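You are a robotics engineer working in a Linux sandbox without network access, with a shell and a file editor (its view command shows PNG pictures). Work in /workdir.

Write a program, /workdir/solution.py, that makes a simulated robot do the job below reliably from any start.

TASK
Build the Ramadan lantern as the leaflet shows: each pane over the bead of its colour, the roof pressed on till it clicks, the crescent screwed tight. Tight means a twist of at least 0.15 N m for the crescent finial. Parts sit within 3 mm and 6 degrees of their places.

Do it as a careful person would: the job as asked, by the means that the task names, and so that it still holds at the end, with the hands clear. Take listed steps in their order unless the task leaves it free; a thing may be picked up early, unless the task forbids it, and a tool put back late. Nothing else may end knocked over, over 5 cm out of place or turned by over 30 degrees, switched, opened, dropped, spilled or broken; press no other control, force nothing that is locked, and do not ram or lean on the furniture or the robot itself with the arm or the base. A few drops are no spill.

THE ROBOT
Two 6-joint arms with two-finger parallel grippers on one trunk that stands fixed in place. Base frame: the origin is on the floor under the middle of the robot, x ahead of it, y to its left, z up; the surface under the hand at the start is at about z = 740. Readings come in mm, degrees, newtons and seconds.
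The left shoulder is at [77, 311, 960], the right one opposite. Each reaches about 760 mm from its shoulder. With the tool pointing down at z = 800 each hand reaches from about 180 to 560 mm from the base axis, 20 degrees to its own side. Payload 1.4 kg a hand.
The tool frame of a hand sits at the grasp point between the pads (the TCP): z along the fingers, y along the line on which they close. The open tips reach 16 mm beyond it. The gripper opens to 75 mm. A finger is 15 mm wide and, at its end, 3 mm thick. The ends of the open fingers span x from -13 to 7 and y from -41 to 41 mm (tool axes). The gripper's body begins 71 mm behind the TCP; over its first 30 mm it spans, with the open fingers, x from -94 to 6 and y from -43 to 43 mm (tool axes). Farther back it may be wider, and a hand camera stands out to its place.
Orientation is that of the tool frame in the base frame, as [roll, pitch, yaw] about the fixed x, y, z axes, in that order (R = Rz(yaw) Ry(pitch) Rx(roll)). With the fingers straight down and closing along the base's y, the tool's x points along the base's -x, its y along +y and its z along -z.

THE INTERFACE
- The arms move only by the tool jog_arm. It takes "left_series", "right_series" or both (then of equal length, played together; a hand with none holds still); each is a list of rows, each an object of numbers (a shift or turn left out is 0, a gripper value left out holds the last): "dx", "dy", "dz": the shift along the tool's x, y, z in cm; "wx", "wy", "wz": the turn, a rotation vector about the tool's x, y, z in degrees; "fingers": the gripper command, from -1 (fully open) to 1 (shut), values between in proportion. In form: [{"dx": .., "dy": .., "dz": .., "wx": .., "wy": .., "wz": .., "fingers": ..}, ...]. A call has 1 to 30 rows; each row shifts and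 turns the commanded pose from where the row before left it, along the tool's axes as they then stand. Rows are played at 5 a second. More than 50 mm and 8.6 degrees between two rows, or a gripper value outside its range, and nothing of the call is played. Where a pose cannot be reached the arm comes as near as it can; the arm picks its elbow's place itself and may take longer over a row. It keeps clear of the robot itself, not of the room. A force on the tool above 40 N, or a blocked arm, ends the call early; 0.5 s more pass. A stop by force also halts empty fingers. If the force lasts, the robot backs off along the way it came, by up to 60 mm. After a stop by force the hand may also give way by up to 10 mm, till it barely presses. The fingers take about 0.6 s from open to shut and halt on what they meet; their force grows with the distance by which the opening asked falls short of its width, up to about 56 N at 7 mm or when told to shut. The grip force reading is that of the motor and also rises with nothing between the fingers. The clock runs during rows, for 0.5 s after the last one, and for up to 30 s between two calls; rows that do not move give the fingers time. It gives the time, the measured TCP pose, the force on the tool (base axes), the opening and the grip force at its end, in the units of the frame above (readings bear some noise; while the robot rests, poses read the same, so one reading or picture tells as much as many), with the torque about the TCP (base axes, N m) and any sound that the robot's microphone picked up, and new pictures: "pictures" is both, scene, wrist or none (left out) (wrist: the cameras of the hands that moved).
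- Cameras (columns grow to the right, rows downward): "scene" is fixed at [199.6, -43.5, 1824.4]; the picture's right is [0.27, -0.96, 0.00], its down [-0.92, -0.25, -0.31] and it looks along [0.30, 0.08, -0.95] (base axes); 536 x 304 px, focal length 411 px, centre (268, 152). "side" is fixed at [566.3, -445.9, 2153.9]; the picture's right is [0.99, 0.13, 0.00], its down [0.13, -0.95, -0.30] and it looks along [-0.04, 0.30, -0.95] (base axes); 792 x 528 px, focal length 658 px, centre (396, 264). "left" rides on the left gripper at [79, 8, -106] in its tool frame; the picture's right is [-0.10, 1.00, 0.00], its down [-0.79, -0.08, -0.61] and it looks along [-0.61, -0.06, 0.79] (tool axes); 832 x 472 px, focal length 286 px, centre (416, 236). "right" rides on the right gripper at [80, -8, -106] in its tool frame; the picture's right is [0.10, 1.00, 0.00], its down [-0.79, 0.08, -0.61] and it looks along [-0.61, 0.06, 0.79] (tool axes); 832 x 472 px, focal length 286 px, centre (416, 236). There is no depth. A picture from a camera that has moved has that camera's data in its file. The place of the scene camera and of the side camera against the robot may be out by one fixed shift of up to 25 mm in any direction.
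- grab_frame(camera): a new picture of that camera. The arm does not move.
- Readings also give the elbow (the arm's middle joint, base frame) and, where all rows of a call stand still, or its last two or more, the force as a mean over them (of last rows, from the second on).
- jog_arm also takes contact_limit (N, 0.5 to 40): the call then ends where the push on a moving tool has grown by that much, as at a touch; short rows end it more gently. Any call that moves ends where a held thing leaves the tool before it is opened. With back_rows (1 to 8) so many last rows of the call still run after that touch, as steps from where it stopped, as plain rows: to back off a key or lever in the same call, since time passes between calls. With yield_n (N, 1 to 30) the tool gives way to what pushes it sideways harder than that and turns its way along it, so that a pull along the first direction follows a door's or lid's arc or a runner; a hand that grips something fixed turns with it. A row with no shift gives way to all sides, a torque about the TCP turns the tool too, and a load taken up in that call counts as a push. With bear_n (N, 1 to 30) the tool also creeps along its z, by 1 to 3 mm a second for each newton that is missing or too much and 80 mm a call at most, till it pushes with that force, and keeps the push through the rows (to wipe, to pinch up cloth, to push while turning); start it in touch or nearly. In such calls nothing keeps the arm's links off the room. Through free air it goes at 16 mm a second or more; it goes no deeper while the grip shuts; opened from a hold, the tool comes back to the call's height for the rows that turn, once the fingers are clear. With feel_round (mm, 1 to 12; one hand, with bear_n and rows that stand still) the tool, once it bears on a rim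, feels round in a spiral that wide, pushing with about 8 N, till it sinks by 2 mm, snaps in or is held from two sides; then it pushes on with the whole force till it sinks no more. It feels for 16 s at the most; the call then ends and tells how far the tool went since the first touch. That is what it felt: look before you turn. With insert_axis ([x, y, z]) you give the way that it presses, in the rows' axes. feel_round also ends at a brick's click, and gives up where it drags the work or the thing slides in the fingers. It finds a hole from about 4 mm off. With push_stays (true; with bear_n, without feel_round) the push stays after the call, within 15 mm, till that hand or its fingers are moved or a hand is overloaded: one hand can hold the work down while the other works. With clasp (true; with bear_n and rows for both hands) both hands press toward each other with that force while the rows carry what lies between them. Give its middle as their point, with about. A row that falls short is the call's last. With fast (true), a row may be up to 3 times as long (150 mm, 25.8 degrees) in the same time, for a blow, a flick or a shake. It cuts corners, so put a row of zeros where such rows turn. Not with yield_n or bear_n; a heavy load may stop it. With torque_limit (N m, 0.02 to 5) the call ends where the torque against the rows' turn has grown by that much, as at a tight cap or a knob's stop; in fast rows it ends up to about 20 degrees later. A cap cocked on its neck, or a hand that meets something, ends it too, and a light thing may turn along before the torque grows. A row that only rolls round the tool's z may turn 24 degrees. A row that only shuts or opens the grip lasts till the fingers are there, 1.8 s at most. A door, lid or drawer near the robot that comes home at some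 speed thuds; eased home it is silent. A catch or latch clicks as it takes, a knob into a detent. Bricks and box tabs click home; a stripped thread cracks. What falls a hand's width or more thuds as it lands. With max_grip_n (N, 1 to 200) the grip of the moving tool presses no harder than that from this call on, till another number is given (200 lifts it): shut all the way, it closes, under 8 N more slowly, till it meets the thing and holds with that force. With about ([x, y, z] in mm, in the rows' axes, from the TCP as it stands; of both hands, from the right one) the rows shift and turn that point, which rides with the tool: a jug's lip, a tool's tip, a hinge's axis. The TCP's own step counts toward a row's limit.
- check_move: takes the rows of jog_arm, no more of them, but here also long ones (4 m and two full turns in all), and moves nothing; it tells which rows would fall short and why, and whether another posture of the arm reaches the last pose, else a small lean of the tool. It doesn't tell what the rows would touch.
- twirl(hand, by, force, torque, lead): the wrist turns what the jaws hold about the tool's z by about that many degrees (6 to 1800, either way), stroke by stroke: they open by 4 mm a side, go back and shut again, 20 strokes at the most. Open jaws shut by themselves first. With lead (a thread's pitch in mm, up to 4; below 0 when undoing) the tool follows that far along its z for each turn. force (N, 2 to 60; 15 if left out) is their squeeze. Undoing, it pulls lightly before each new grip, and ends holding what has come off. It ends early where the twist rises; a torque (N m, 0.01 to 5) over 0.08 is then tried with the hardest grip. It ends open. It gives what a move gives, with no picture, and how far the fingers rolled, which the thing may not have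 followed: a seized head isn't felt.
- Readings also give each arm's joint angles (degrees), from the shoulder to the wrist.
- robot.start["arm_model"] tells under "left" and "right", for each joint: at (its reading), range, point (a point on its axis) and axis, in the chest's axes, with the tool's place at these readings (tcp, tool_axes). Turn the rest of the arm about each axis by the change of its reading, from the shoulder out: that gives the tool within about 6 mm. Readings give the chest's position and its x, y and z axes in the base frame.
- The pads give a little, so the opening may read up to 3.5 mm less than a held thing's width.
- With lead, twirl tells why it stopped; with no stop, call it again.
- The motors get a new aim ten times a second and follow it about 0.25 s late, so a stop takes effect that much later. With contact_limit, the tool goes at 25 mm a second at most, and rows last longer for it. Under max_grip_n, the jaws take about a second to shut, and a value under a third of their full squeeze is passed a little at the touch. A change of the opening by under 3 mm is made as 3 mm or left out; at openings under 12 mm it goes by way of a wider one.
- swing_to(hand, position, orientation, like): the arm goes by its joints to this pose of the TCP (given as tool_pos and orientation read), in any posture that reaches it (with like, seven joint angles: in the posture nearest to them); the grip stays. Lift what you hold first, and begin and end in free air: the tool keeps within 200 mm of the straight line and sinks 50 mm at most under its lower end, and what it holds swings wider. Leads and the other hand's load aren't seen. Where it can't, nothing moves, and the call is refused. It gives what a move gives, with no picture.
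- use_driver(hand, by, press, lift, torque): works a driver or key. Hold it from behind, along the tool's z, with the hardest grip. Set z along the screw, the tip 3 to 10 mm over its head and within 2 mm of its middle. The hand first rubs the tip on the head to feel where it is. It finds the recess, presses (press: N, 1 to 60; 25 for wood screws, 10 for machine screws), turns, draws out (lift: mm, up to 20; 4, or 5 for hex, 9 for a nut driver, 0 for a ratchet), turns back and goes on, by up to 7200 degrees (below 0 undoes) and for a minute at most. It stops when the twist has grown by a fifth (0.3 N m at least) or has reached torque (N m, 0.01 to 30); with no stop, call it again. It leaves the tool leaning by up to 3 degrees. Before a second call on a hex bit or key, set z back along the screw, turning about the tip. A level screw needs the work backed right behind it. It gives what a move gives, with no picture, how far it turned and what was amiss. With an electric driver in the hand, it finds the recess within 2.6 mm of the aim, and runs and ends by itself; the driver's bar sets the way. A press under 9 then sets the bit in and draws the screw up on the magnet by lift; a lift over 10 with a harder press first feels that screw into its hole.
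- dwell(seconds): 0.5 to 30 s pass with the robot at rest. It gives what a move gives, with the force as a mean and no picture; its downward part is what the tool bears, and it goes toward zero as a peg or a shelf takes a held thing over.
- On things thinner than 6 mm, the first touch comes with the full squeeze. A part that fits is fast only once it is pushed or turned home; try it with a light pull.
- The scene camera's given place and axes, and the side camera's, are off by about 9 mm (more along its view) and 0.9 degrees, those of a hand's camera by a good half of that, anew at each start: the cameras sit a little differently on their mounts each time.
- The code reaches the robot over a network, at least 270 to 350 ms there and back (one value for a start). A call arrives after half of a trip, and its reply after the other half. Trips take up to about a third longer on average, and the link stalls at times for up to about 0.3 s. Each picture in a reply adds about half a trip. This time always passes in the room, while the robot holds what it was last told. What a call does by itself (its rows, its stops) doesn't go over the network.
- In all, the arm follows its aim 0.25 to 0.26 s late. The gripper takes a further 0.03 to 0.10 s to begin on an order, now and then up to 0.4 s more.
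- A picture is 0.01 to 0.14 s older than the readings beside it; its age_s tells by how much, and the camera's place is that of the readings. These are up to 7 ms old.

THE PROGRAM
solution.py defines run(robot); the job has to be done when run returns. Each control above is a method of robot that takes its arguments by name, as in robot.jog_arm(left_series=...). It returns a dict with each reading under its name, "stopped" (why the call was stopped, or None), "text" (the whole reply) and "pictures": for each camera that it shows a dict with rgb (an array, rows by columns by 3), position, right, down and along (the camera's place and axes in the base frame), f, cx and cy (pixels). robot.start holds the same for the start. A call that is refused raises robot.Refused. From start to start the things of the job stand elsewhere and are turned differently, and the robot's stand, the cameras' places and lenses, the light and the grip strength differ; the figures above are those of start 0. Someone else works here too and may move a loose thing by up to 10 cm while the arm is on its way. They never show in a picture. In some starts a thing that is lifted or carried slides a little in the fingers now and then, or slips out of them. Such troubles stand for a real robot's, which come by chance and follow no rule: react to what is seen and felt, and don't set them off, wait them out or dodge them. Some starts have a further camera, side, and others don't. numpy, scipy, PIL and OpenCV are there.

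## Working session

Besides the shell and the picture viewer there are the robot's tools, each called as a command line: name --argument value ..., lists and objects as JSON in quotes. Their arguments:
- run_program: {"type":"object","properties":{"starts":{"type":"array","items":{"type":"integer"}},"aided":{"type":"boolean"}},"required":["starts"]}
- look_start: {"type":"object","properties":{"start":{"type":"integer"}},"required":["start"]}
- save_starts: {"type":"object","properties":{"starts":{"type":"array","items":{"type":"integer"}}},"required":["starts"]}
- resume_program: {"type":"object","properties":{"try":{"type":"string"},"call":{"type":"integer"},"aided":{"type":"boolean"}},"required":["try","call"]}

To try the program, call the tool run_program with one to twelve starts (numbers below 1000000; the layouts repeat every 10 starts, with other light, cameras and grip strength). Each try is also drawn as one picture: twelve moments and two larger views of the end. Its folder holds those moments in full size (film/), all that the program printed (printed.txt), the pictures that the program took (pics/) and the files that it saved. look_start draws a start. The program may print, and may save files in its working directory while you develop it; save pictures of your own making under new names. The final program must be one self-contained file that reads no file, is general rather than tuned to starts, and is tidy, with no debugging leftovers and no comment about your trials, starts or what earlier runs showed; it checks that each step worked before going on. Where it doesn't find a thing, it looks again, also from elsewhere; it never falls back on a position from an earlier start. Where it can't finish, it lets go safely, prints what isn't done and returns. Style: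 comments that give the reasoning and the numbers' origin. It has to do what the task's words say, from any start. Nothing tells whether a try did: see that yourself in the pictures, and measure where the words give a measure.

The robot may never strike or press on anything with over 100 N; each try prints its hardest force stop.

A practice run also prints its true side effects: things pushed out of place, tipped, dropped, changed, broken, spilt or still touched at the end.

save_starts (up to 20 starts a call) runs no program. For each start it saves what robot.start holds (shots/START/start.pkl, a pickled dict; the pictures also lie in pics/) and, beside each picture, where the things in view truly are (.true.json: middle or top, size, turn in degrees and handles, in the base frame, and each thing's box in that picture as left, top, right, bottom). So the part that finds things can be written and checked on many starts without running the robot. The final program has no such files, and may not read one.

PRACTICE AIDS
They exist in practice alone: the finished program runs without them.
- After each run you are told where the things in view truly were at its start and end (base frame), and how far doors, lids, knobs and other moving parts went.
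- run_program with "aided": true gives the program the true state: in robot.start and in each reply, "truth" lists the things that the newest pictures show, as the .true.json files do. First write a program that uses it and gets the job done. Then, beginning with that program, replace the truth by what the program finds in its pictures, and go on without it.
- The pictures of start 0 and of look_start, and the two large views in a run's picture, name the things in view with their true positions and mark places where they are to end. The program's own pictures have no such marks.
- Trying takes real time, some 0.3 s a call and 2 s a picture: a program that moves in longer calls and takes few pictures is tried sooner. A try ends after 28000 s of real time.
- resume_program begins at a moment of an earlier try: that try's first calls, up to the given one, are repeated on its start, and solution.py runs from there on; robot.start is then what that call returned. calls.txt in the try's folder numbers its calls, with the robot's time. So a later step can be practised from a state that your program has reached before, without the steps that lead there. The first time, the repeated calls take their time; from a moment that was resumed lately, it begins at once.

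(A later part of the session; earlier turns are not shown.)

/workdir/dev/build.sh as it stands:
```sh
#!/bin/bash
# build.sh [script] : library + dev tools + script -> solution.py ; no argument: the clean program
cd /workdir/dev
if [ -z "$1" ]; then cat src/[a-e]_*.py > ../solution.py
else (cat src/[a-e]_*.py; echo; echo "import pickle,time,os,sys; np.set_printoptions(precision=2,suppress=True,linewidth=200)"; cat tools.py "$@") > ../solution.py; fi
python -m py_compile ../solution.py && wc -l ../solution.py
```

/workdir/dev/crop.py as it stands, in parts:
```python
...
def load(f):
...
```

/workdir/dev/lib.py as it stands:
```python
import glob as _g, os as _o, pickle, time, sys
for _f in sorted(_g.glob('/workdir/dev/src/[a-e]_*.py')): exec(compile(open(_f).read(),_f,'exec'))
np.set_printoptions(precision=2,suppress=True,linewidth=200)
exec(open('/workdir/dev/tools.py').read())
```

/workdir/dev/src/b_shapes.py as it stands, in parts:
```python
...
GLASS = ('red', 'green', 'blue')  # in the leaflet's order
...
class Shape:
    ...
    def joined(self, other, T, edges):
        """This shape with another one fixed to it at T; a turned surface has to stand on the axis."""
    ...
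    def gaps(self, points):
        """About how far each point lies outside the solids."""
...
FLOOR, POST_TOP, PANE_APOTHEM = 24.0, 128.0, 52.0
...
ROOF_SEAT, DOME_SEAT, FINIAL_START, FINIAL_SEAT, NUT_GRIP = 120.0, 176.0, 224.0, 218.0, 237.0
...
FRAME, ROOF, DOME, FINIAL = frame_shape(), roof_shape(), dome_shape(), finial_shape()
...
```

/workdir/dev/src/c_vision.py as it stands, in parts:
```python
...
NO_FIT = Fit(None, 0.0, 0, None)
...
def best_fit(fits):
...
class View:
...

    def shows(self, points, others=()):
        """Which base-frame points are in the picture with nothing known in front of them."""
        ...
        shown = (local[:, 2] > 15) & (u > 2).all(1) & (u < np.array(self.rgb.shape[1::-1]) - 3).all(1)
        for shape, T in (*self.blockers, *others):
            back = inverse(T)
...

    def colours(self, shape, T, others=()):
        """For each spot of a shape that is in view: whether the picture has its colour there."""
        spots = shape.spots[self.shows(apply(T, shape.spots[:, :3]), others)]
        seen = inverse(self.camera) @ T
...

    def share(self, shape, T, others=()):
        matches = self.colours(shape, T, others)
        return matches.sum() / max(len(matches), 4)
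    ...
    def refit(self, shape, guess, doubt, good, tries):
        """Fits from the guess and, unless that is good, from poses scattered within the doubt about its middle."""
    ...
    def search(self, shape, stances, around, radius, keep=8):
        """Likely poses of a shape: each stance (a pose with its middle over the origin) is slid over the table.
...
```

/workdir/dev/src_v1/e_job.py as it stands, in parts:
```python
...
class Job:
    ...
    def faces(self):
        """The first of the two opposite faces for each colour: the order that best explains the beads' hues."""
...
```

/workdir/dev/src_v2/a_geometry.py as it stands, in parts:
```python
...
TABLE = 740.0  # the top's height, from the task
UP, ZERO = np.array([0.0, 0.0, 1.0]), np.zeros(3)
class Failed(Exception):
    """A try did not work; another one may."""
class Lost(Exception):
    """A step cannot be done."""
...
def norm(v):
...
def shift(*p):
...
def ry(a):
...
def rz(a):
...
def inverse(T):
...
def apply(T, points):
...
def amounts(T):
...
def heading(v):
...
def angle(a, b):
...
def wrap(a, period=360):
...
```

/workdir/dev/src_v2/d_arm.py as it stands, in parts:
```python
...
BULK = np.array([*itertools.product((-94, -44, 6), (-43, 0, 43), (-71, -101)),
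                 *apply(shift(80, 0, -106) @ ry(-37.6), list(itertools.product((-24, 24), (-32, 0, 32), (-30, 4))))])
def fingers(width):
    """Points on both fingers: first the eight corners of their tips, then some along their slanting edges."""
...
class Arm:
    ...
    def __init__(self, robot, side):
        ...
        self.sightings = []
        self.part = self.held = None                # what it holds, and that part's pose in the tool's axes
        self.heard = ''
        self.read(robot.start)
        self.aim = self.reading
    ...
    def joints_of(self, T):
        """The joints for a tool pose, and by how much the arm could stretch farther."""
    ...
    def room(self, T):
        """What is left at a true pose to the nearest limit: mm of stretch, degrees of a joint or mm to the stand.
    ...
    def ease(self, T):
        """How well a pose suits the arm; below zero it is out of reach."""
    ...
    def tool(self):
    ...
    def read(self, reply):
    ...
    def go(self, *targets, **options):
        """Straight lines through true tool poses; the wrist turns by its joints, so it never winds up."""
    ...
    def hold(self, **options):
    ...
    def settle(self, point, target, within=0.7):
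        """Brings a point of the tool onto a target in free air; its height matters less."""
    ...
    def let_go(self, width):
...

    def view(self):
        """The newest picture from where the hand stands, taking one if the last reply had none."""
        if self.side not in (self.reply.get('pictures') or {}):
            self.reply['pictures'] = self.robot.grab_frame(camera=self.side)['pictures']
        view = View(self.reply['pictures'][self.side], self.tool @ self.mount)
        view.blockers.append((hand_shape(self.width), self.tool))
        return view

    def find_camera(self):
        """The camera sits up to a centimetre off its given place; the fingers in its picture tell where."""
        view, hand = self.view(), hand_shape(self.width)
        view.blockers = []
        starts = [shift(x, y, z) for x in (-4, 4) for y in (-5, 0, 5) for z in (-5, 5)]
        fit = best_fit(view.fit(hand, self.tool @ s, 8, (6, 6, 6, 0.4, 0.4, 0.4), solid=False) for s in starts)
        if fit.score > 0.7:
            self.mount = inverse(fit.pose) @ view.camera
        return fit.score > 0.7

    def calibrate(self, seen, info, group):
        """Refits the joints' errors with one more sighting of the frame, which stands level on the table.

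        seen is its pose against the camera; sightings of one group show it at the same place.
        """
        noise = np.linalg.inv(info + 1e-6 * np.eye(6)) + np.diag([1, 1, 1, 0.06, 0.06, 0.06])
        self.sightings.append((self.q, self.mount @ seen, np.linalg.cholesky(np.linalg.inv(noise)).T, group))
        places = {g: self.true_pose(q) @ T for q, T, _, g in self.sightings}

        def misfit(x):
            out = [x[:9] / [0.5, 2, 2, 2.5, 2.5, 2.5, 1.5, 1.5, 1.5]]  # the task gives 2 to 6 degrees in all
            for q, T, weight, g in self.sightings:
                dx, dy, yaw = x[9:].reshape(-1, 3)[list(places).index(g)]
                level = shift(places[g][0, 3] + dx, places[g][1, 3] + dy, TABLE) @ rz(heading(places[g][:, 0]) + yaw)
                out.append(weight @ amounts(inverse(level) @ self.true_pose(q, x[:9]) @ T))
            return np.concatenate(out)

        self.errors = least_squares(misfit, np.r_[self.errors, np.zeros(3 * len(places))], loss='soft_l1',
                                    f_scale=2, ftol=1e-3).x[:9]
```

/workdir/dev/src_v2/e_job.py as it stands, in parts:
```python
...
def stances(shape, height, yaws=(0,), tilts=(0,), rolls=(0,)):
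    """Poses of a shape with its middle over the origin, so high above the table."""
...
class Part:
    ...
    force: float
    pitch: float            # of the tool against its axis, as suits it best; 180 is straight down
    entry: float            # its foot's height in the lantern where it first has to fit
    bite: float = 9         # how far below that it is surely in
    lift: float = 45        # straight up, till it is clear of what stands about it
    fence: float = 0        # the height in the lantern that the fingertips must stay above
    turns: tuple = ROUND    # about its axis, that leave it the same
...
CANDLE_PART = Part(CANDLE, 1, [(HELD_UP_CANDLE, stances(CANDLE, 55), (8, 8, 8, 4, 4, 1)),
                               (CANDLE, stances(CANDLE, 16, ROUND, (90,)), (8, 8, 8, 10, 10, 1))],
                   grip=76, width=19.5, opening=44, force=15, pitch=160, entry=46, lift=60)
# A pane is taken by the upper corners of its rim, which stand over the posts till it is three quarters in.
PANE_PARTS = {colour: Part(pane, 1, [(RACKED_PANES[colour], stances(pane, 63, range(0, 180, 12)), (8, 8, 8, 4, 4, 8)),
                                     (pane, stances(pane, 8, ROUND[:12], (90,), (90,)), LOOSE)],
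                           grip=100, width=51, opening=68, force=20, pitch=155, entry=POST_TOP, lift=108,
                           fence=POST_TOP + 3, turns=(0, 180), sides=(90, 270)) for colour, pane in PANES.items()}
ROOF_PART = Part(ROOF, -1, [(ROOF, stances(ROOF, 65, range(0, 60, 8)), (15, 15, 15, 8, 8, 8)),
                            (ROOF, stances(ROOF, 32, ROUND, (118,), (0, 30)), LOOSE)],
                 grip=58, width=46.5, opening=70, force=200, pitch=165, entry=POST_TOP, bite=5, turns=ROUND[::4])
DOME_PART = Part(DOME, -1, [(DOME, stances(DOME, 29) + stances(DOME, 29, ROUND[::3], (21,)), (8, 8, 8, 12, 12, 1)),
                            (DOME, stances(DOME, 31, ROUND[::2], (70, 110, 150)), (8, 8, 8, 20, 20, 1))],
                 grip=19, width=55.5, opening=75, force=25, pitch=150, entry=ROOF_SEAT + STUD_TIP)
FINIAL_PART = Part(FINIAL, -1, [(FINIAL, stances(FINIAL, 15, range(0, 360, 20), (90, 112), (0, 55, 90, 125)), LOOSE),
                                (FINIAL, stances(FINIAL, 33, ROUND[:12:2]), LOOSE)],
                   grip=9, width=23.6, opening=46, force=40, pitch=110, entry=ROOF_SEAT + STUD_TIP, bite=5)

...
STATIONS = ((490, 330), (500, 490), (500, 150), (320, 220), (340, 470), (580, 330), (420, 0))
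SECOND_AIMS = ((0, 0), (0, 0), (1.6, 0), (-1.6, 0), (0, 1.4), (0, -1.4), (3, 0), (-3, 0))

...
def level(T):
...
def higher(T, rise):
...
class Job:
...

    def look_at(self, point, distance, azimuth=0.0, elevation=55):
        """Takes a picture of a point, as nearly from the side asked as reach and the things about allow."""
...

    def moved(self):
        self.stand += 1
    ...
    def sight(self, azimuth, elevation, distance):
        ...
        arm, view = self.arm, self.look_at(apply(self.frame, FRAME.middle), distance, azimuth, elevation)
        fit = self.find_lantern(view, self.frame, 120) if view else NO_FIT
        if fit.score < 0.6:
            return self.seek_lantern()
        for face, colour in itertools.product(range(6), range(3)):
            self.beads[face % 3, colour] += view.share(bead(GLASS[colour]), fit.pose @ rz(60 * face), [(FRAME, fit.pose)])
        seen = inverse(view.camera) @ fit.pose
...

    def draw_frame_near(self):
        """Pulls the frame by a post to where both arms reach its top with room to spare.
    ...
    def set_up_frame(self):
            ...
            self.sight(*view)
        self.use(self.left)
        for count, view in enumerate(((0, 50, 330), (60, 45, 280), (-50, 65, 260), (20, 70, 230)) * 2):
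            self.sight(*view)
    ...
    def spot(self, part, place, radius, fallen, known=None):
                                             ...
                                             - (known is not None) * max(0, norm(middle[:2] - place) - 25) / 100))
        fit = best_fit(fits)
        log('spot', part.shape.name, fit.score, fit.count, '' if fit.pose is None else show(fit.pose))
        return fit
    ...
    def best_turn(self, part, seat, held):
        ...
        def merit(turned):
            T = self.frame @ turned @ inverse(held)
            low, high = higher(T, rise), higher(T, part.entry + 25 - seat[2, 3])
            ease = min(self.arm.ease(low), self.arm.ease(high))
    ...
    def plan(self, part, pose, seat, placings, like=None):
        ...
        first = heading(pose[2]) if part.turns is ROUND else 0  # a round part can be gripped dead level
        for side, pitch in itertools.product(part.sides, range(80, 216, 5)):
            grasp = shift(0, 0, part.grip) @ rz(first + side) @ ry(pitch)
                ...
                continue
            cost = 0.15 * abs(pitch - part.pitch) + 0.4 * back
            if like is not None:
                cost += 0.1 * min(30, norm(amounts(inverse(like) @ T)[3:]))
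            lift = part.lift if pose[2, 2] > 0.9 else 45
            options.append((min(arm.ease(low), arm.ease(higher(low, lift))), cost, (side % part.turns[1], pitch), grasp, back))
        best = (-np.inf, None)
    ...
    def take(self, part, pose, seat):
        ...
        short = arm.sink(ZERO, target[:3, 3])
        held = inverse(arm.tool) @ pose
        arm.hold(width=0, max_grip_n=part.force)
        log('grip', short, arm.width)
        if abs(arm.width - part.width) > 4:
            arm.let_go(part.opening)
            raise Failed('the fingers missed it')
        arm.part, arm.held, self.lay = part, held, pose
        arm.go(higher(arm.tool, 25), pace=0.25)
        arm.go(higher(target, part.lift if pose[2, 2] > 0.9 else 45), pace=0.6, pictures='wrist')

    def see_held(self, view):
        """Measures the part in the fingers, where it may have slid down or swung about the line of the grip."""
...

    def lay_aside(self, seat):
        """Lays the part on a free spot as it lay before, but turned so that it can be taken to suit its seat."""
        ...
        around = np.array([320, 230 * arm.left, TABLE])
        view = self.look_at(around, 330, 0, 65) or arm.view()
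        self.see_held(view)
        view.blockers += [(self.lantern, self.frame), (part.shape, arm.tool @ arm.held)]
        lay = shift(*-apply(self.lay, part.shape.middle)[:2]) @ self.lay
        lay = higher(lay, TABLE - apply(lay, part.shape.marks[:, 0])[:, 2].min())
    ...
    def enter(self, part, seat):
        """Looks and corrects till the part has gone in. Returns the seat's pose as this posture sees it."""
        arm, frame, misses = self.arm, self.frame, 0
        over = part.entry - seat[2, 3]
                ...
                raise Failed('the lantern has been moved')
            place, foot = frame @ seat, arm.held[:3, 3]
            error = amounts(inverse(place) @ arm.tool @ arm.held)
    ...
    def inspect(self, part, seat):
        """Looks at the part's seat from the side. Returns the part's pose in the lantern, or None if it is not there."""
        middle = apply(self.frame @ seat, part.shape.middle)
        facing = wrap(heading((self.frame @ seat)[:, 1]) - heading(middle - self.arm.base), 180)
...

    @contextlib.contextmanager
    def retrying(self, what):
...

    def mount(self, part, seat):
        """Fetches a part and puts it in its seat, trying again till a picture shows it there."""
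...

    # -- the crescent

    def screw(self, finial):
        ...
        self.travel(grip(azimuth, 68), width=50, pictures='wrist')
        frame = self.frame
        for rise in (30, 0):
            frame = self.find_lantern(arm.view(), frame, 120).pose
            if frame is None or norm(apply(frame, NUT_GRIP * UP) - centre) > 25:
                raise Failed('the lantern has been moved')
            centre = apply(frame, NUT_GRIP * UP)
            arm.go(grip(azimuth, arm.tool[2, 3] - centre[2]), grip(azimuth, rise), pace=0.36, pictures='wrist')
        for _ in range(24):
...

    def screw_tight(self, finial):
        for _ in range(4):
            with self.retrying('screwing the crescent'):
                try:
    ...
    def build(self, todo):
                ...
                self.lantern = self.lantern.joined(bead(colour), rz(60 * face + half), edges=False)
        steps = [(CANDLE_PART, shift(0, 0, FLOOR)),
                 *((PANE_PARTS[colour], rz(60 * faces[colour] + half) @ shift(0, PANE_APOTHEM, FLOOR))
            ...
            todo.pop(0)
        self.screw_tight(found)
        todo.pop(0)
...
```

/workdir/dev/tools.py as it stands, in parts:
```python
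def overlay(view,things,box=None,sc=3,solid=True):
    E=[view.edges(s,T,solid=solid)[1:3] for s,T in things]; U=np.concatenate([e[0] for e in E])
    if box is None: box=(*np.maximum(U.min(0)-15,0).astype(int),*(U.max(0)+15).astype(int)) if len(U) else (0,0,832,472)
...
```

```bash
cd /workdir/dev && python - <<'E'
def sub(f,a,b,n=1):
    s=open('src/'+f).read(); assert s.count(a)>=1,(f,a); open('src/'+f,'w').write(s.replace(a,b,n))
def cut(f,a,b,new):
    s=open('src/'+f).read(); i=s.index(a); j=s.index(b,i); open('src/'+f,'w').write(s[:i]+new+s[j:])
C='c_vision.py'; J='e_job.py'; D='d_arm.py'
sub(C,'def shows(self, points, others=()):','def shows(self, points):')
sub(C,'in (*self.blockers, *others):','in self.blockers:')
sub(C,'def colours(self, shape, T, others=()):','def colours(self, shape, T):')
sub(C,'shape.spots[:, :3]), others)]','shape.spots[:, :3]))]')
sub(C,'def share(self, shape, T, others=()):','def share(self, shape, T):')
sub(C,'self.colours(shape, T, others)','self.colours(shape, T)')

sub(J,'''    pitch: float            # of the tool against its axis, as suits it best; 180 is straight down
''','''    pitches: tuple          # of the tool against its axis, as suit it best; 180 is straight down
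''')
sub(J,'''    lift: float = 45        # straight up, till it is clear of what stands about it
''','')
sub(J,'pitch=160, entry=46, lift=60)','pitches=(160,), entry=46)')
sub(J,'pitch=155, entry=POST_TOP, lift=108,','pitches=(155,), entry=POST_TOP,')
sub(J,'pitch=165,','pitches=(165,),')
sub(J,'pitch=150,','pitches=(150,),')
sub(J,'grip=9, width=23.6, opening=46, force=40, pitch=110,','grip=8, width=23.6, opening=46, force=40, pitches=(110, 250),')
sub(J,'''SECOND_AIMS =''','''WORKPLACE = np.array([305, 15, TABLE])  # here the left arm reaches all six faces and both arms reach the crescent
LIFT, HOVER = 35, 20  # clear of the rack's slots, which are 20 deep; and over the place where a part enters
SECOND_AIMS =''')

cut(J,'    def look_at(self','    def moved(self)','''    def view(self):
        """The newest picture of the arm at work; a part in its fingers is measured in it."""
        arm, view = self.arm, self.arm.view()
        if arm.part:
            # It may have slid down, or swung about the line of the grip.
            starts = [higher(arm.tool @ ry(swung) @ arm.gripped, -slid) for slid in (0, 8) for swung in (0, -7, 7, -16, 16, -28, 28)]
            fits = [view.fit(arm.part.shape, T, 5, (1.5, 1.5, 1.5, 2, 5, 3), pivot=inverse(T) @ arm.tool) for T in starts]
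            fit = best_fit(f for f in fits if f.count > 0.7 * fits[0].count)
            if fit.score < fits[0].score + 0.05:
                fit = fits[0]
            if fit.score > 0.5:
                arm.held = inverse(arm.tool) @ fit.pose
                if fit is not fits[0]:
                    arm.gripped = arm.held
            log('held', fit.score, fit.count, fit is fits[0], amounts(arm.held @ inverse(arm.gripped)))
            view.blockers.append((arm.part.shape, arm.tool @ arm.held))
        return view

    def look_at(self, point, distance, azimuth=0.0, elevation=55):
        """Takes a picture of a point, as nearly from the side asked as reach and the things about allow."""
        arm, points = self.arm, self.arm.points()
        changes = sorted(itertools.product((0, 30, 60, 100, 150), (0, -12, 12, -24, 24, 35), (0, 0.3, 0.6, 1)),
                         key=lambda change: change[0] / 60 + abs(change[1]) / 12 + change[2] * (abs(azimuth) + 1) / 20)
        for farther, steeper, less in changes:
            T = outlook(point, distance + farther, heading(point - arm.base) + azimuth * (1 - less), elevation + steeper)
            if arm.part:  # the load fills the picture's middle
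                T = T @ shift(0, 0.4 * distance * arm.left, 0)
            if arm.room(T) > 6 and apply(T, points)[:, 2].min() > CLUTTER + 10 and self.gap(T, points) > 30:
                self.travel(T, width=None if arm.part else 6, pictures='wrist')
                return self.view()
        return None

    # -- the frame

    def find_lantern(self, view, guess, radius=120):
        """The lantern in a picture: at the guess, or else wherever it has been moved within the radius."""
        fit = view.refit(self.lantern, guess, (8, 8, 8, 2, 2, 3), good=0.72, tries=4)
        if fit.score < 0.72 or fit.count < 100:
            poses = view.search(self.lantern, stances(FRAME, POST_TOP / 2, range(0, 60, 6)), guess[:2, 3], radius)
            fits = [view.fit(self.lantern, T, 6, (20, 20, 20, 5, 5, 6)) for T in poses]
            found = best_fit(f for f in fits if f.count > 150 and angle(f.pose[:3, 2], UP) < 10)
            if found.score > max(0.64, fit.score + 0.05):
                # Its edges look the same every 60 degrees; beads and panes tell the faces apart.
                turns = [found.pose @ rz(a) for a in range(0, 360, 60)]
                pose = max(turns, key=lambda T: view.colours(self.lantern, T).sum() - angle(T[:3, 0], guess[:3, 0]) / 90)
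                fit = view.fit(self.lantern, pose, 1.5)
        log('lantern', fit.score, fit.count, '' if fit.pose is None else show(fit.pose))
        if fit.score < 0.6 or fit.count < 100:
            return NO_FIT
        if self.frame is not None and norm(fit.pose[:2, 3] - self.frame[:2, 3]) > 25:
            self.moved()
        self.frame = level(fit.pose)
        return fit

    def follow_lantern(self, view):
        """The lantern's pose as a near picture shows it. With little of it in view, its last place counts for much."""
        fit = view.fit(self.lantern, self.frame, 4, (4, 4, 2.5, 0.8, 0.8, 1.5))
        log('follow', fit.score, fit.count, '' if fit.pose is None else show(fit.pose))
        if fit.count < 100:
            return fit.pose if fit.score > 0.65 else self.frame
        if fit.score < 0.65:
            stand, fit = self.stand, self.find_lantern(view, self.frame)
            if fit.pose is None:
                self.seek_lantern()
            if fit.pose is None or stand != self.stand:
                raise Failed('the lantern is not where it was')
        self.frame = level(fit.pose)
        return fit.pose

''')
sub(J,'''        fit = self.find_lantern(view, self.frame, 120) if view else NO_FIT
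        if fit.score < 0.6:
            return self.seek_lantern()
''','''        fit = self.find_lantern(view, self.frame) if view else NO_FIT
        if fit.pose is None:
            return self.seek_lantern()
        view.blockers.append((self.lantern, fit.pose))
''')
sub(J,'fit.pose @ rz(60 * face), [(FRAME, fit.pose)])','fit.pose @ rz(60 * face))')
cut(J,'    def draw_frame_near','        self.use(self.left)\n        for count','''    def draw_frame(self):
        """Pulls the frame by a post to the workplace.

        The fingers close across one face, between its outer lip and the next face's inner one. That is
        the post's narrowest width, 15, so it does not twist in them.
        """
        arm, pull = self.arm, WORKPLACE - self.frame[:3, 3]

        def merit(grasp):
            T = self.frame @ grasp
            return min(arm.room(T), arm.room(higher(T, 45)), arm.room(shift(*pull) @ T), self.gap(T, BULK), 12) \\
                - 0.1 * angle(pull, T[:3, 3] - apply(self.frame, 112 * UP)) - 0.1 * angle(T[:3, 2], -UP)

        grasp = max((rz(face) @ shift(x, 49.5, 112) @ rz(way) @ ry(pitch) for face in range(0, 360, 60)
                     for x in (27, -27) for way in (0, 180) for pitch in range(135, 171, 5)), key=merit)
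        log('merit', merit(grasp))
        self.travel(higher(self.frame @ grasp, 45), width=42, pictures='wrist')
        target = self.follow_lantern(self.view()) @ grasp
        arm.go(higher(target, 35), pace=0.4)
        arm.settle(ZERO, target[:3, 3] + 35 * UP, 2)
        arm.go(target, pace=0.3)
        arm.hold(width=0, max_grip_n=200)
        try:
            if not 11 < arm.width < 19:
                raise Failed('the post was missed')
            held, end = inverse(arm.tool) @ self.frame, shift(*pull) @ arm.tool
            # Pulled flat, so high up, it would tip; an upward pull takes load off its leading edge.
            arm.go(higher(arm.tool, 12), higher(end, 12), pace=0.34)
            arm.go(end, pace=0.2)
            self.frame = level(arm.tool @ held)
        finally:
            self.moved()
            arm.let_go(42)
            arm.go(higher(arm.tool, 45))

    def bring_frame(self):
        for leeway in (20, 20, 30, 40):
            if norm(self.frame[:3, 3] - WORKPLACE) < leeway:
                return
            with self.retrying('bringing the frame near'):
                self.draw_frame()
            self.sight(0, 55, 280)

    def set_up_frame(self):
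        """Finds the frame, brings it in reach and returns the first of the two opposite faces for each colour."""
        self.seek_lantern()
        for view in ((0, 50, 300), (-45, 45, 280), (40, 60, 280)):
            self.sight(*view)
        self.bring_frame()
        for view in ((-60, 45, 280), (50, 65, 260), (10, 35, 300)):
            self.sight(*view)
''')
sub(J,'''        fit = best_fit(fits)
        log('spot\'''','''        # Of two panes the nearer one comes first: it can be gripped more steeply, as the nearer face needs.
        good = [fit for fit in fits if fit.score > 0.8 and known is None and part.fence]
        if good:
            nearest = min(norm(fit.pose[:3, 3] - self.arm.base) for fit in good)
            fits = [fit for fit in good if norm(fit.pose[:3, 3] - self.arm.base) < nearest + 20]
        fit = best_fit(fits)
        log('spot\'''')
sub(J,'higher(T, part.entry + 25 - seat[2, 3])','higher(T, part.entry + HOVER - seat[2, 3])')
sub(J,'range(80, 216, 5)):','range(50, 311, 5)):')
sub(J,'''            cost = 0.15 * abs(pitch - part.pitch) + 0.4 * back
''','''            if part.shape.gaps(apply(grasp @ shift(0, 0, -back), np.r_[BULK, fingers(part.width)[8:]])).min() < 0:
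                continue
            cost = 0.15 * min(abs(pitch - best) for best in part.pitches) + 0.4 * back
''')
sub(J,'''            lift = part.lift if pose[2, 2] > 0.9 else 45
''','')
sub(J,'arm.ease(higher(low, lift))','arm.ease(higher(low, 45))')
cut(J,'        held = inverse(arm.tool) @ pose\n','    def lay_aside','''        held = inverse(arm.tool) @ pose
        arm.hold(width=0, max_grip_n=part.force)
        log('grip', short, arm.width, apply(held, part.grip * UP))
        if abs(arm.width - part.width) > 4:
            arm.let_go(part.opening)
            raise Failed('the fingers missed it')
        arm.part, self.lay = part, pose
        arm.held = arm.gripped = shift(0, -apply(held, part.grip * UP)[1]) @ held  # the fingers centre it
        arm.go(higher(arm.tool, LIFT), pace=0.25)

''')
sub(J,'''        view = self.look_at(around, 330, 0, 65) or arm.view()
        self.see_held(view)
        view.blockers += [(self.lantern, self.frame), (part.shape, arm.tool @ arm.held)]
''','''        view = self.look_at(around, 330, 0, 65) or self.view()
        view.blockers.append((self.lantern, self.frame))
''')
cut(J,'        arm, frame, misses = self.arm','            place, foot = frame','''        arm, misses, over = self.arm, 0, part.entry - seat[2, 3]
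        if part is ROOF_PART:  # it hides nearly all of the lantern, so that is first looked at from beside it
            target = higher(self.frame @ seat, over + 45) @ inverse(arm.held)
            self.travel(max((target @ shift(35, y) for y in (125, -125)), key=arm.room), pictures='wrist')
            if self.find_lantern(self.view(), self.frame).pose is None:
                self.seek_lantern()
                raise Failed('the lantern is not where it was')
        self.travel(higher(self.frame @ seat, over + HOVER) @ inverse(arm.held), pictures='wrist')
        for _ in range(20):
            view = self.view()
            frame = self.follow_lantern(view)
''')
cut(J,'        middle = apply(self.frame @ seat, part.shape.middle)','    @contextlib','''        middle, before = apply(self.frame @ seat, part.shape.middle), self.lantern
        facing = wrap(heading((self.frame @ seat)[:, 1]) - heading(middle - self.arm.base), 180)
        azimuth = 0.6 * facing if part.fence else 0
        self.lantern = before.joined(part.shape, seat, edges=part in (ROOF_PART, DOME_PART))
        for more, distance in ((0, 220), (30, 260), (-30, 260)):
            view = self.look_at(middle, distance, azimuth + more, 55 if seat[2, 3] < ROOF_SEAT else 30)
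            frame = self.find_lantern(view, self.frame).pose if view else None
            if frame is None:
                continue
            view.blockers.append((before, frame))
            yaws = range(0, 180, 20) if part is FINIAL_PART else (0,)
            fit = best_fit(view.fit(part.shape, frame @ higher(seat, rise) @ rz(yaw), 3, (1, 1, 4, 1, 1, 2 + 2 * len(yaws)))
                           for rise in (0, -6, 6, 14, 24) for yaw in yaws)
            log('inspect', fit.score, fit.count, '' if fit.pose is None else (round(float(view.share(part.shape, fit.pose)), 2),
                amounts(inverse(frame @ seat) @ fit.pose)))
            if fit.score > 0.5 and view.share(part.shape, fit.pose) > 0.3:
                return inverse(frame) @ fit.pose
        self.lantern = before
        self.seek_lantern()
        return None

''')
cut(J,'    def mount(self','    # -- the crescent','''    def mount(self, part, seats):
        """Fetches a part and puts it in the first of the seats that suits, till a picture shows it there.

        That seat is struck off the list. Returns the part's pose in the lantern.
        """
        self.last_place, choice = None, 0
        for _ in range(8):
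            with self.retrying(part.shape.name):
                if self.top == POST_TOP and norm(self.frame[:3, 3] - WORKPLACE) > 45:
                    worker = self.arm
                    self.use(self.right if worker is self.left else self.left)
                    self.sight(0, 55, 280)
                    self.bring_frame()
                    self.use(worker)
                    self.sight(0, 55, 280)
                if not self.arm.part:
                    pose = self.hunt(part)
                    choice = 0 if len(seats) == 1 or self.plan(part, pose, seats[0], {})[0] > 0 else 1
                    self.take(part, pose, seats[choice])
                arm = self.arm
                merit, turned = self.best_turn(part, seats[choice], arm.held)
                log('turn', merit, choice)
                if merit < 1:
                    self.lay_aside(seats[choice])
                    continue
                arm.heard = ''
                self.put(part, turned)
                self.last_place = self.frame[:2, 3]
                found = self.inspect(part, turned)
                if found is None:
                    raise Failed('it is not in its place')
                self.top = max(self.top, seats.pop(choice)[2, 3] + 2 * part.shape.middle[2])
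                return found
        raise Lost('it could not be put in its place')

''')
sub(J,'''        frame = self.frame
        for rise in (30, 0):
            frame = self.find_lantern(arm.view(), frame, 120).pose
            if frame is None or norm(apply(frame, NUT_GRIP * UP) - centre) > 25:
                raise Failed('the lantern has been moved')
            centre = apply(frame, NUT_GRIP * UP)
''','''        for rise in (30, 0):
            centre = apply(self.follow_lantern(self.view()), NUT_GRIP * UP)
''')
sub(J,'''    def screw_tight(self, finial):
''','''    def screw_tight(self, finial):
        self.use(min((self.left, self.right), key=lambda arm: norm(self.frame[:3, 3] - arm.base) + 25 * (arm is not self.arm)))
''')
cut(J,'        steps = [(CANDLE_PART','        self.screw_tight(found)','''        steps = [(CANDLE_PART, [shift(0, 0, FLOOR)]),
                 *((PANE_PARTS[colour], [rz(60 * face + half) @ shift(0, PANE_APOTHEM, FLOOR) for half in (0, 180)])
                   for colour, face in faces.items()),
                 (ROOF_PART, [shift(0, 0, ROOF_SEAT)]), (DOME_PART, [shift(0, 0, DOME_SEAT)]),
                 (FINIAL_PART, [shift(0, 0, FINIAL_START)])]
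        for part, seats in steps:
            seats.sort(key=lambda seat: (self.frame @ seat)[0, 3])
            while seats:
                found = self.mount(part, seats)
                todo.pop(0)
''')
sub(D,'''        self.part = self.held = None                # what it holds, and that part's pose in the tool's axes
''','''        self.part = None                            # what it holds
        self.gripped = self.held = None             # that part's pose in the tool's axes: as taken, and as last seen
''')
sub(D,'''        self.part = self.held = None
        self.hold(width=width)''','''        self.part = None
        self.hold(width=width)''')
sub(D,'''            self.part = self.held = None

    def points''','''            self.part = None

    def points''')
E
sed -i 's/E=\[view.edges(s,T,solid=solid)/E=[view.edges(s,T,solid=solid)/' tools.py
cat > f10.py <<'E'
from lib import *
import json
log=lambda *a:None
job=Job(FakeRobot(pickle.load(open('/workdir/shots/0/start.pkl','rb'))))
rng=np.random.default_rng(1)
for s in range(10):
    th=json.load(open('/workdir/shots/%d/pics/000_scene.true.json'%s))['things']
    out=[]
    for trial in range(4):
        a=rng.uniform(0,360); job.frame=shift(*WORKPLACE)@shift(*(rz(a)[:2,0]*20))@rz(rng.uniform(0,60)); job.arm=job.left; job.lantern=FRAME
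        ms=[]
        for face,c in enumerate(GLASS):
            seats=sorted([rz(60*face+h)@shift(0,52,24) for h in (0,180)],key=lambda S:(job.frame@S)[0,3])
            for T in sorted([tpose(t) for t in th if t['name']==c+' pane'],key=lambda T:norm(T[:3,3]-job.arm.base)):
                P=PANE_PARTS[c]; ch=0 if len(seats)==1 or job.plan(P,T,seats[0],{})[0]>0 else 1
                m,g=job.plan(P,T,seats[ch],{}); bt=job.best_turn(P,seats[ch],inverse(g)); ms.append('%d@%d%s'%(bt[0],angle(g[:3,2],UP),'*' if ch else '')); job.lantern=job.lantern.joined(P.shape,seats.pop(ch),False)
        out.append(' '.join(ms))
    print(s,' | '.join(out))
E
time python f10.py
```

```text
0 18@165 19@155 5@165 11@150 17@155 17@155 | 19@160 19@155 6@155 15@145 17@155 16@155 | 18@155 19@155 16@165 17@150 14@145 6@155 | 18@155 19@155 14@160 17@150 12@145 4@155
1 17@155 18@155 16@165 18@155 3@155 8@155 | 19@155 19@155 12@165 17@155 16@150 9@155 | 19@160 19@155 9@165 16@155 17@155 16@155 | 18@155 19@155 16@165 17@155 15@145 6@155
2 18@155 19@155 17@160 17@150 11@145 3@155 | 18@155 18@155 18@165 18@150 7@155 5@155 | 18@155 18@155 16@165 17@150 7@150 2@160 | 18@165 18@155 5@165 10@155 18@155 17@155
3 19@155 19@155 11@160 16@150 16@155 15@150 | 18@155 18@155 14@170 18@155 9@155 4@160 | 19@160 19@155 6@155 14@145 17@155 17@155 | 17@155 18@155 15@170 18@155 5@155 6@155
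4 19@160 19@155 7@165 15@150 17@155 16@155 | 19@165 19@155 5@165 12@145 17@155 17@155 | 19@155 19@155 16@160 17@155 15@145 7@155 | 17@155 18@155 16@170 18@155 4@155 8@155
5 19@160 19@155 6@165 14@145 17@155 16@150 | 18@155 18@155 14@170 17@145 8@155 2@155 | 19@155 19@155 15@160 17@145 16@145 7@155 | 19@160 19@155 8@170 16@145 17@155 16@150
6 19@155 19@155 10@160 16@150 17@155 16@155 | 19@160 19@155 7@165 16@145 17@155 16@155 | 19@155 19@155 10@160 16@155 17@155 16@155 | 17@155 18@155 18@160 18@155 3@160 9@155
7 19@155 19@155 6@160 15@145 17@155 16@155 | 19@155 19@155 16@160 17@155 14@145 6@155 | 17@155 17@155 18@165 19@155 5@160 13@145 | 19@155 19@155 8@165 16@150 17@155 16@155
8 18@155 18@155 17@165 18@155 6@155 2@165 | 19@155 19@155 13@165 17@155 16@155 11@155 | 18@160 19@155 2@155 10@145 17@155 17@155 | 19@155 19@155 17@160 17@155 14@145 6@155
9 18@155 19@155 17@160 17@155 12@145 4@155 | 17@155 18@155 18@165 18@155 3@155 7@155 | 19@165 19@155 4@160 12@145 17@155 17@155 | 19@155 19@155 5@160 14@145 17@155 17@155
real	0m6.257s
user	0m5.886s
sys	0m0.128s
```

```bash
cd /workdir/dev && cat > f11.py <<'E'
from lib import *
import json
log=lambda *a:None
job=Job(FakeRobot(pickle.load(open('/workdir/shots/0/start.pkl','rb'))))
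for W in ((305,15),(300,30),(290,15)):
  res=[]
  for yaw in range(0,60,6):
    worst=99
    for s in (0,5):
      th=json.load(open('/workdir/shots/%d/pics/000_scene.true.json'%s))['things']
      for k in range(3):
        job.frame=shift(*W,TABLE)@rz(yaw+60*k); job.arm=job.left; job.lantern=FRAME
        for face,c in list(enumerate(GLASS))[1:2]:
            seats=sorted([rz(60*face+h)@shift(0,52,24) for h in (0,180)],key=lambda S:(job.frame@S)[0,3])
            for T in sorted([tpose(t) for t in th if t['name']==c+' pane'],key=lambda T:norm(T[:3,3]-job.arm.base)):
                P=PANE_PARTS[c]; ch=0 if len(seats)==1 or job.plan(P,T,seats[0],{})[0]>0 else 1
                m,g=job.plan(P,T,seats[ch],{}); bt=job.best_turn(P,seats.pop(ch),inverse(g)); worst=min(worst,bt[0])
    res.append(worst)
  print(W,np.round(res))
print([ (k,v) for k,v in pickle.load(open('/workdir/shots/0/start.pkl','rb'))['arm_model']['left'].items()][0])
E
time python f11.py | cut -c1-900
```

```text
(305, 15) [ 4.  4.  4.  0.  4.  8. 11. 11.  9.  7.]
(300, 30) [ 5.  4.  6.  3.  5.  8. 11. 12. 10.  7.]
(290, 15) [ 4.  5.  4.  2.  6.  9. 11.  9.  9.  7.]
('at', [-34.47, 5.75, 0.0, 100.22, 74.14, 90.26, -34.45])
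real	0m7.474s
user	0m7.504s
sys	0m0.072s
```

```bash
cd /workdir/dev && python - <<'E'
def sub(f,a,b,n=1):
    s=open('src/'+f).read(); assert s.count(a)>=1,(f,a); open('src/'+f,'w').write(s.replace(a,b,n))
def cut(f,a,b,new):
    s=open('src/'+f).read(); i=s.index(a); j=s.index(b,i); open('src/'+f,'w').write(s[:i]+new+s[j:])
J='e_job.py'
sub(J,'''WORKPLACE = np.array([305, 15, TABLE])  # here the left arm reaches all six faces and both arms reach the crescent
''','''# Here, with one face toward the left shoulder, that arm reaches all six faces and both arms reach the crescent.
WORKPLACE = shift(303, 18, TABLE) @ rz(40)
''')
cut(J,'        arm, pull = self.arm, WORKPLACE','        log(\'merit\'','''        arm, pull = self.arm, (WORKPLACE - self.frame)[:3, 3]
        goal = shift(*pull) @ self.frame @ rz(self.astray()[1])

        def merit(grasp):
            T = self.frame @ grasp
            return min(arm.room(T), arm.room(higher(T, 45)), arm.room(goal @ grasp), self.gap(T, BULK), 12) \\
                - 0.1 * angle(pull, T[:3, 3] - apply(self.frame, 112 * UP)) - 0.1 * angle(T[:3, 2], -UP)

        grasp = max((rz(face) @ shift(x, 49.5, 112) @ rz(way) @ ry(pitch) for face in range(0, 360, 60)
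                     for x in (27, -27) for way in (0, 180) for pitch in range(135, 171, 5)), key=merit)
''')
sub(J,'''            held, end = inverse(arm.tool) @ self.frame, shift(*pull) @ arm.tool
''','''            held, end = inverse(arm.tool) @ self.frame, goal @ inverse(self.frame) @ arm.tool
''')
sub(J,'''    def draw_frame(self):''','''    def astray(self):
        """How far the frame stands from the workplace, and the turn that it lacks."""
        return norm((WORKPLACE - self.frame)[:3, 3]), wrap(heading(WORKPLACE[:, 0]) - heading(self.frame[:, 0]), 60)

    def draw_frame(self):''')
sub(J,'''        for leeway in (20, 20, 30, 40):
            if norm(self.frame[:3, 3] - WORKPLACE) < leeway:
                return
''','''        for leeway in (1, 1, 1.5, 2):
            if (np.abs(self.astray()) < leeway * np.array([20, 12])).all():
                return
''')
sub(J,'norm(self.frame[:3, 3] - WORKPLACE) > 45','self.astray()[0] > 45')
E
cat > x_full.py <<'E'
_run=run
def run(robot):
    instrument(); R=Logged(robot); m0=Job.mount; s0=Job.screw_tight; n=[0]
    def mount(job,part,seats):
        save_state(job,'%d'%n[0],seats=seats,part=part.shape.name); n[0]+=1; t=time.time(); c=time.process_time(); log('=====',part.shape.name); r=m0(job,part,seats); log('took',time.time()-t,time.process_time()-c,job.arm.reply['time']); return r
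    def screw(job,f):
        save_state(job,'screw',found=f); return s0(job,f)
    Job.mount=mount; Job.screw_tight=screw
    so=sys.stdout; sys.stdout=open('out.txt','w')
    try: (RESUME if 'RESUME' in globals() else _run)(R)
    except Exception:
        import traceback; traceback.print_exc(file=sys.stdout)
    finally:
        sys.stdout.close(); sys.stdout=so
        print(''.join([l[:200] for l in open('out.txt') if not l.startswith('#') or 'STOP' in l or 'reach' in l or 'EVENT' in l][-12:]))
E
cat > x_res.py <<'E'
def RESUME(R):
    job=Job(R); more=load_state(job,STATE)
    P={p.shape.name:p for p in (CANDLE_PART,ROOF_PART,DOME_PART,FINIAL_PART,*PANE_PARTS.values())}
    rest=[(ROOF_PART,[shift(0,0,ROOF_SEAT)]),(DOME_PART,[shift(0,0,DOME_SEAT)]),(FINIAL_PART,[shift(0,0,FINIAL_START)])]
    found=more.get('found')
    if 'screw' not in STATE:
        k=int(STATE[-5])
        for part,seats in (rest[k-7:] if k>=7 else [(P[more['part']],more['seats'])]):
            while seats: found=job.mount(part,seats)
    if 'screw' in STATE or k>=7: job.screw_tight(found)
    job.park(); print('done')
E
echo "STATE='/workdir/runs/024_start114/state_7.pkl'" > x_st.py; grep STATE ../runs/024_start114/out.txt | tr '\n' ' '; ./build.sh x_full.py x_res.py x_st.py
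```

```text
#30 STATE 0 #70 STATE 1 #110 STATE 2 #219 STATE 3 #254 STATE 4 #316 STATE 5 #353 STATE 6 #391 STATE 7 #464 STATE 8 #496 STATE 9 1651 ../solution.py
```

```bash
cd /workdir/dev && echo "STATE='/workdir/runs/024_start114/state_9.pkl'" > x_st.py; ./build.sh x_full.py x_res.py x_st.py
```

```text
1651 ../solution.py
```

resume_program --try "024_start114" --call 496 --aided true

```text
start 114: the program ran to its end; ended at 1026 s after 70 calls; force stops 0; side effects: none; picture: runs/025_start114/film.png
truly, at the start (base frame, mm): lantern frame middle [516.0, -16.0, 804.0], turned 88.0 degrees; tall wax candle middle [412.0, 324.0, 795.0], turned -85.0 degrees; red pane middle [477.0, 330.0, 803.0], turned -85.0 degrees; green pane middle [470.0, 406.0, 803.0], turned -85.0 degrees; blue pane middle [483.0, 254.0, 803.0], turned -85.0 degrees; red pane middle [543.0, 412.0, 803.0], turned -85.0 degrees; green pane middle [556.0, 261.0, 803.0], turned -85.0 degrees; blue pane middle [549.0, 336.0, 803.0], turned -85.0 degrees; copper dome middle [518.0, -421.0, 773.0], turned -132.0 degrees; lantern roof middle [396.0, -270.0, 808.0], turned -59.0 degrees; crescent finial middle [384.0, -438.0, 749.0], turned -109.0 degrees; pane board middle [482.0, 331.0, 756.0], turned -85.0 degrees; roof board middle [485.0, -300.0, 746.0], turned -90.0 degrees
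truly, at the end (base frame, mm): lantern frame middle [308.0, -22.0, 804.0], turned 25.0 degrees; tall wax candle middle [308.0, -22.0, 807.0], turned -164.0 degrees; red pane middle [286.0, 24.0, 815.0], turned -155.0 degrees; green pane middle [360.0, -26.0, 815.0], turned -95.0 degrees; blue pane middle [338.0, 20.0, 815.0], turned 146.0 degrees; red pane middle [331.0, -69.0, 815.0], turned -155.0 degrees; green pane middle [257.0, -19.0, 815.0], turned -94.0 degrees; blue pane middle [279.0, -65.0, 815.0], turned 146.0 degrees; copper dome middle [308.0, -22.0, 937.0], turned -68.0 degrees; lantern roof middle [308.0, -22.0, 916.0], turned 26.0 degrees; crescent finial middle [308.0, -22.0, 991.0], turned -159.0 degrees; pane board middle [482.0, 331.0, 756.0], turned -85.0 degrees; roof board middle [485.0, -299.0, 746.0], turned -90.0 degrees
  File "solution.py", line 1634, in run
    try: (RESUME if 'RESUME' in globals() else _run)(R)
         ~~~~~~~~~~~~~~~~~~~~~~~~~~~~~~~~~~~~~~~~~~~^^^
  File "solution.py", line 1648, in RESUME
    while seats: found=job.mount(part,seats)
                       ~~~~~~~~~^^^^^^^^^^^^
  File "solution.py", line 1629, in mount
    save_state(job,'%d'%n[0],seats=seats,part=part.shape.name); n[0]+=1; t=time.time(); c=time.process_time(); log('=====',part.shape.name); r=m0(job,part,seats); log('took',time.time()-t,time.process                                                                                                                                               ~~^^^^^^^^^^^^^^^^
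  File "solution.py", line 1432, in mount
    raise Lost('it could not be put in its place')
<run_path>.Lost: it could not be put in its place
```

```bash
cd /workdir/dev; cut -c1-150 ../runs/025_start114/out.txt | head -90
```

```text
#496 STATE 0
#496 ===== finial
#497 spot finial 0.58 69 [381.5 -439.1 767.0 | yaw 81.3 tilt 127.6]
#498 spot finial 0.93 103 [399.7 -448.2 753.3 | yaw -107.2 tilt 107.4]
#498 plan 61.83 110.0 [-27.72  -3.59   6.35  -2.24 -24.43  -4.86]
#499 spot finial 0.87 109 [399.7 -446.6 753.8 | yaw -109.1 tilt 104.6]
#499 plan 61.04 115.0 [ 0.6   2.45 -0.46  0.4  -2.29  0.37]
#500 spot finial 0.85 106 [400.7 -444.8 754.1 | yaw -108.7 tilt 105.2]
#500 plan 60.9 110.0 [-0.07  0.64  0.06 -0.02  4.17  0.1 ]
#509 grip 9.98 24.1 [ 8.21 -0.08 11.84]
#510 turn 12.76 0
#511 held 0.79 94 True [-1.07 -0.38 -1.37 -1.22  1.06 -1.73]
#511 follow 0.54 60 [302.4 -21.3 739.2 | yaw -34.8 tilt 0.3]
#511 enter 17.45 [-0.34  1.33 25.45 -0.02  2.01 -0.35]
#512 held 0.78 94 True [-0.89 -0.64 -1.42 -1.8   1.33 -1.49]
#512 follow 0.48 36 [302.3 -20.9 739.6 | yaw -34.8 tilt 0.4]
#512 enter 4.61 [ 1.19 -0.39 12.61  0.27  0.11 -0.72]
#522 sunk 3.27 [-0.74 -0.2  -1.73]
#523 held 0.78 95 True [-1.05 -0.55 -1.3  -1.63  1.03 -1.46]
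#523 follow 0.62 25 [301.9 -22.1 738.6 | yaw -34.5 tilt 0.6]
#523 enter -2.0 [-0.77 -0.24  6.   -1.09 -2.88 -0.68]
#524 held 0.76 93 True [-0.99 -0.58 -1.49 -1.58  1.05 -1.48]
#524 follow 0.58 45 [302.7 -21.3 738.8 | yaw -36.1 tilt 0.6]
#524 enter 2.99 [-0.52  0.98 10.99  0.22  0.01  0.09]
#529 sunk 3.44 [-0.78  0.02 -1.56]
#530 held 0.78 94 True [-0.93 -0.54 -1.27 -1.44  1.83 -1.47]
#530 follow 0.57 24 [302.8 -21.3 738.5 | yaw -34.2 tilt 0.5]
#530 enter -1.38 [-0.8  -0.26  6.62 -2.12 -2.34 -0.22]
#531 held 0.76 94 True [-1.1  -0.44 -1.18 -1.39  1.33 -1.57]
#531 follow 0.58 50 [302.1 -21.9 739.4 | yaw -35.3 tilt 0.7]
#531 enter 3.23 [-1.11 -1.29 11.23  0.59 -0.06 -0.12]
#540 sunk 3.22 [-0.47 -0.23 -1.78]
#541 held 0.77 94 True [-1.08 -0.42 -1.41 -1.3   0.94 -1.55]
#541 follow 0.94 41 [298.5 -20.5 741.7 | yaw -33.9 tilt 0.3]
#541 enter -3.54 [-6.76 -0.64  4.46  0.02 -2.33 -0.56]
#542 held 0.76 94 True [-1.01 -0.47 -1.19 -1.31  1.67 -1.49]
#542 follow 0.94 37 [298.8 -21.0 741.3 | yaw -34.1 tilt 0.2]
#542 enter 4.05 [-1.29 -0.18 12.05 -0.49  0.56  0.21]
#553 sunk 1.69 [-0.55 -0.2  -3.31]
#554 held 0.76 93 True [-0.89 -0.61 -1.75 -1.54  0.77 -1.33]
#554 follow 0.96 22 [299.5 -20.9 740.5 | yaw -34.6 tilt 0.3]
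#554 enter -2.44 [-0.24  2.12  5.56 -0.76 -2.08  0.15]
#555 held 0.78 95 True [-1.01 -0.53 -1.29 -1.47  1.56 -1.42]
#555 follow 0.98 41 [297.6 -20.0 741.4 | yaw -33.7 tilt 0.2]
#555 enter 4.07 [-1.42  1.36 12.07 -0.47  0.68 -0.81]
#561 sunk 0.31 [-1.18 -0.19 -4.7 ]
#562 held 0.77 93 True [-1.1  -0.56 -1.32 -1.38  1.08 -1.3 ]
#562 follow 0.96 21 [298.9 -19.8 740.1 | yaw -34.6 tilt 0.5]
#562 enter -3.51 [ 0.68  0.21  4.49 -1.18 -1.88 -0.03]
#563 down 0.21 [-0.3   0.4   0.21 -1.12 -2.61  0.04]
finial: a pose is out of reach; trying again
finial: a pose is out of reach; trying again
finial: a pose is out of reach; trying again
finial: a pose is out of reach; trying again
finial: a pose is out of reach; trying again
finial: a pose is out of reach; trying again
finial: a pose is out of reach; trying again
finial: a pose is out of reach; trying again
Traceback (most recent call last):
  File "solution.py", line 1634, in run
    try: (RESUME if 'RESUME' in globals() else _run)(R)
         ~~~~~~~~~~~~~~~~~~~~~~~~~~~~~~~~~~~~~~~~~~~^^^
  File "solution.py", line 1648, in RESUME
    while seats: found=job.mount(part,seats)
                       ~~~~~~~~~^^^^^^^^^^^^
  File "solution.py", line 1629, in mount
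    save_state(job,'%d'%n[0],seats=seats,part=part.shape.name); n[0]+=1; t=time.time(); c=time.process_time(); log('=====',part.shape.name); r=m0(job,
                                                                                                                                               ~~^^^^^
  File "solution.py", line 1432, in mount
    raise Lost('it could not be put in its place')
<run_path>.Lost: it could not be put in its place
```

```bash
cd /workdir/dev && python ov.py 025_start114 3 3 500,511,523,555,562; cat > f12.py <<'E'
from lib import *
R=records('025_start114'); rep=[r for r in R if r['kind']=='call'][-1]; print(rep['call'],rep['args'].keys()); 
job=Job(FakeRobot(rep['rep'])); load_state(job,'/workdir/runs/024_start114/state_9.pkl'); a=job.arm; a.read(rep['rep']); print(a.q,show(a.tool),a.room(a.tool),a.room(higher(a.tool,30)),a.room(a.tool@shift(0,0,-45)))
T=job.raised(a.tool,TABLE+job.top+18); print(job.top,show(T),a.room(T),a.joints_of(T))
E
python f12.py
```

```text
500 finial <genexpr> 0.85 106 [400.7 -444.8 754.1 | yaw -108.7 tilt 105.2]
511 finial view 0.8 93 [304.6 -20.9 989.4 | yaw -154.7 tilt 2.1]
511 frame follow_lantern 0.54 60 [302.4 -21.3 739.2 | yaw -34.8 tilt 0.3]
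523 finial view 0.76 95 [304.2 -19.1 970.2 | yaw -154.9 tilt 3.4]
523 frame follow_lantern 0.62 25 [301.9 -22.1 738.6 | yaw -34.5 tilt 0.6]
555 finial view 0.78 94 [298.6 -21.1 977.6 | yaw -154.2 tilt 1.4]
555 frame follow_lantern 0.98 41 [297.6 -20.0 741.4 | yaw -33.7 tilt 0.2]
562 finial view 0.79 92 [296.6 -20.8 968.6 | yaw -155.2 tilt 1.4]
562 frame follow_lantern 0.96 21 [298.9 -19.8 740.1 | yaw -34.6 tilt 0.5]
566 dict_keys(['right_series'])
[12.56 30.17 96.12 84.38 67.14 55.46] [325.8 -69.1 1013.6 | yaw 104.3 tilt 109.3] 3.6163961280857393 -2.4216131861359145 -11.655908985812417
232.0 [325.8 -69.1 1073.7 | yaw 162.0 tilt 102.9] -1.9301690007817172 (array([12.44, 25.91, 92.49, 90.99, 75.11, 43.73]), 117.04613178207183)
```

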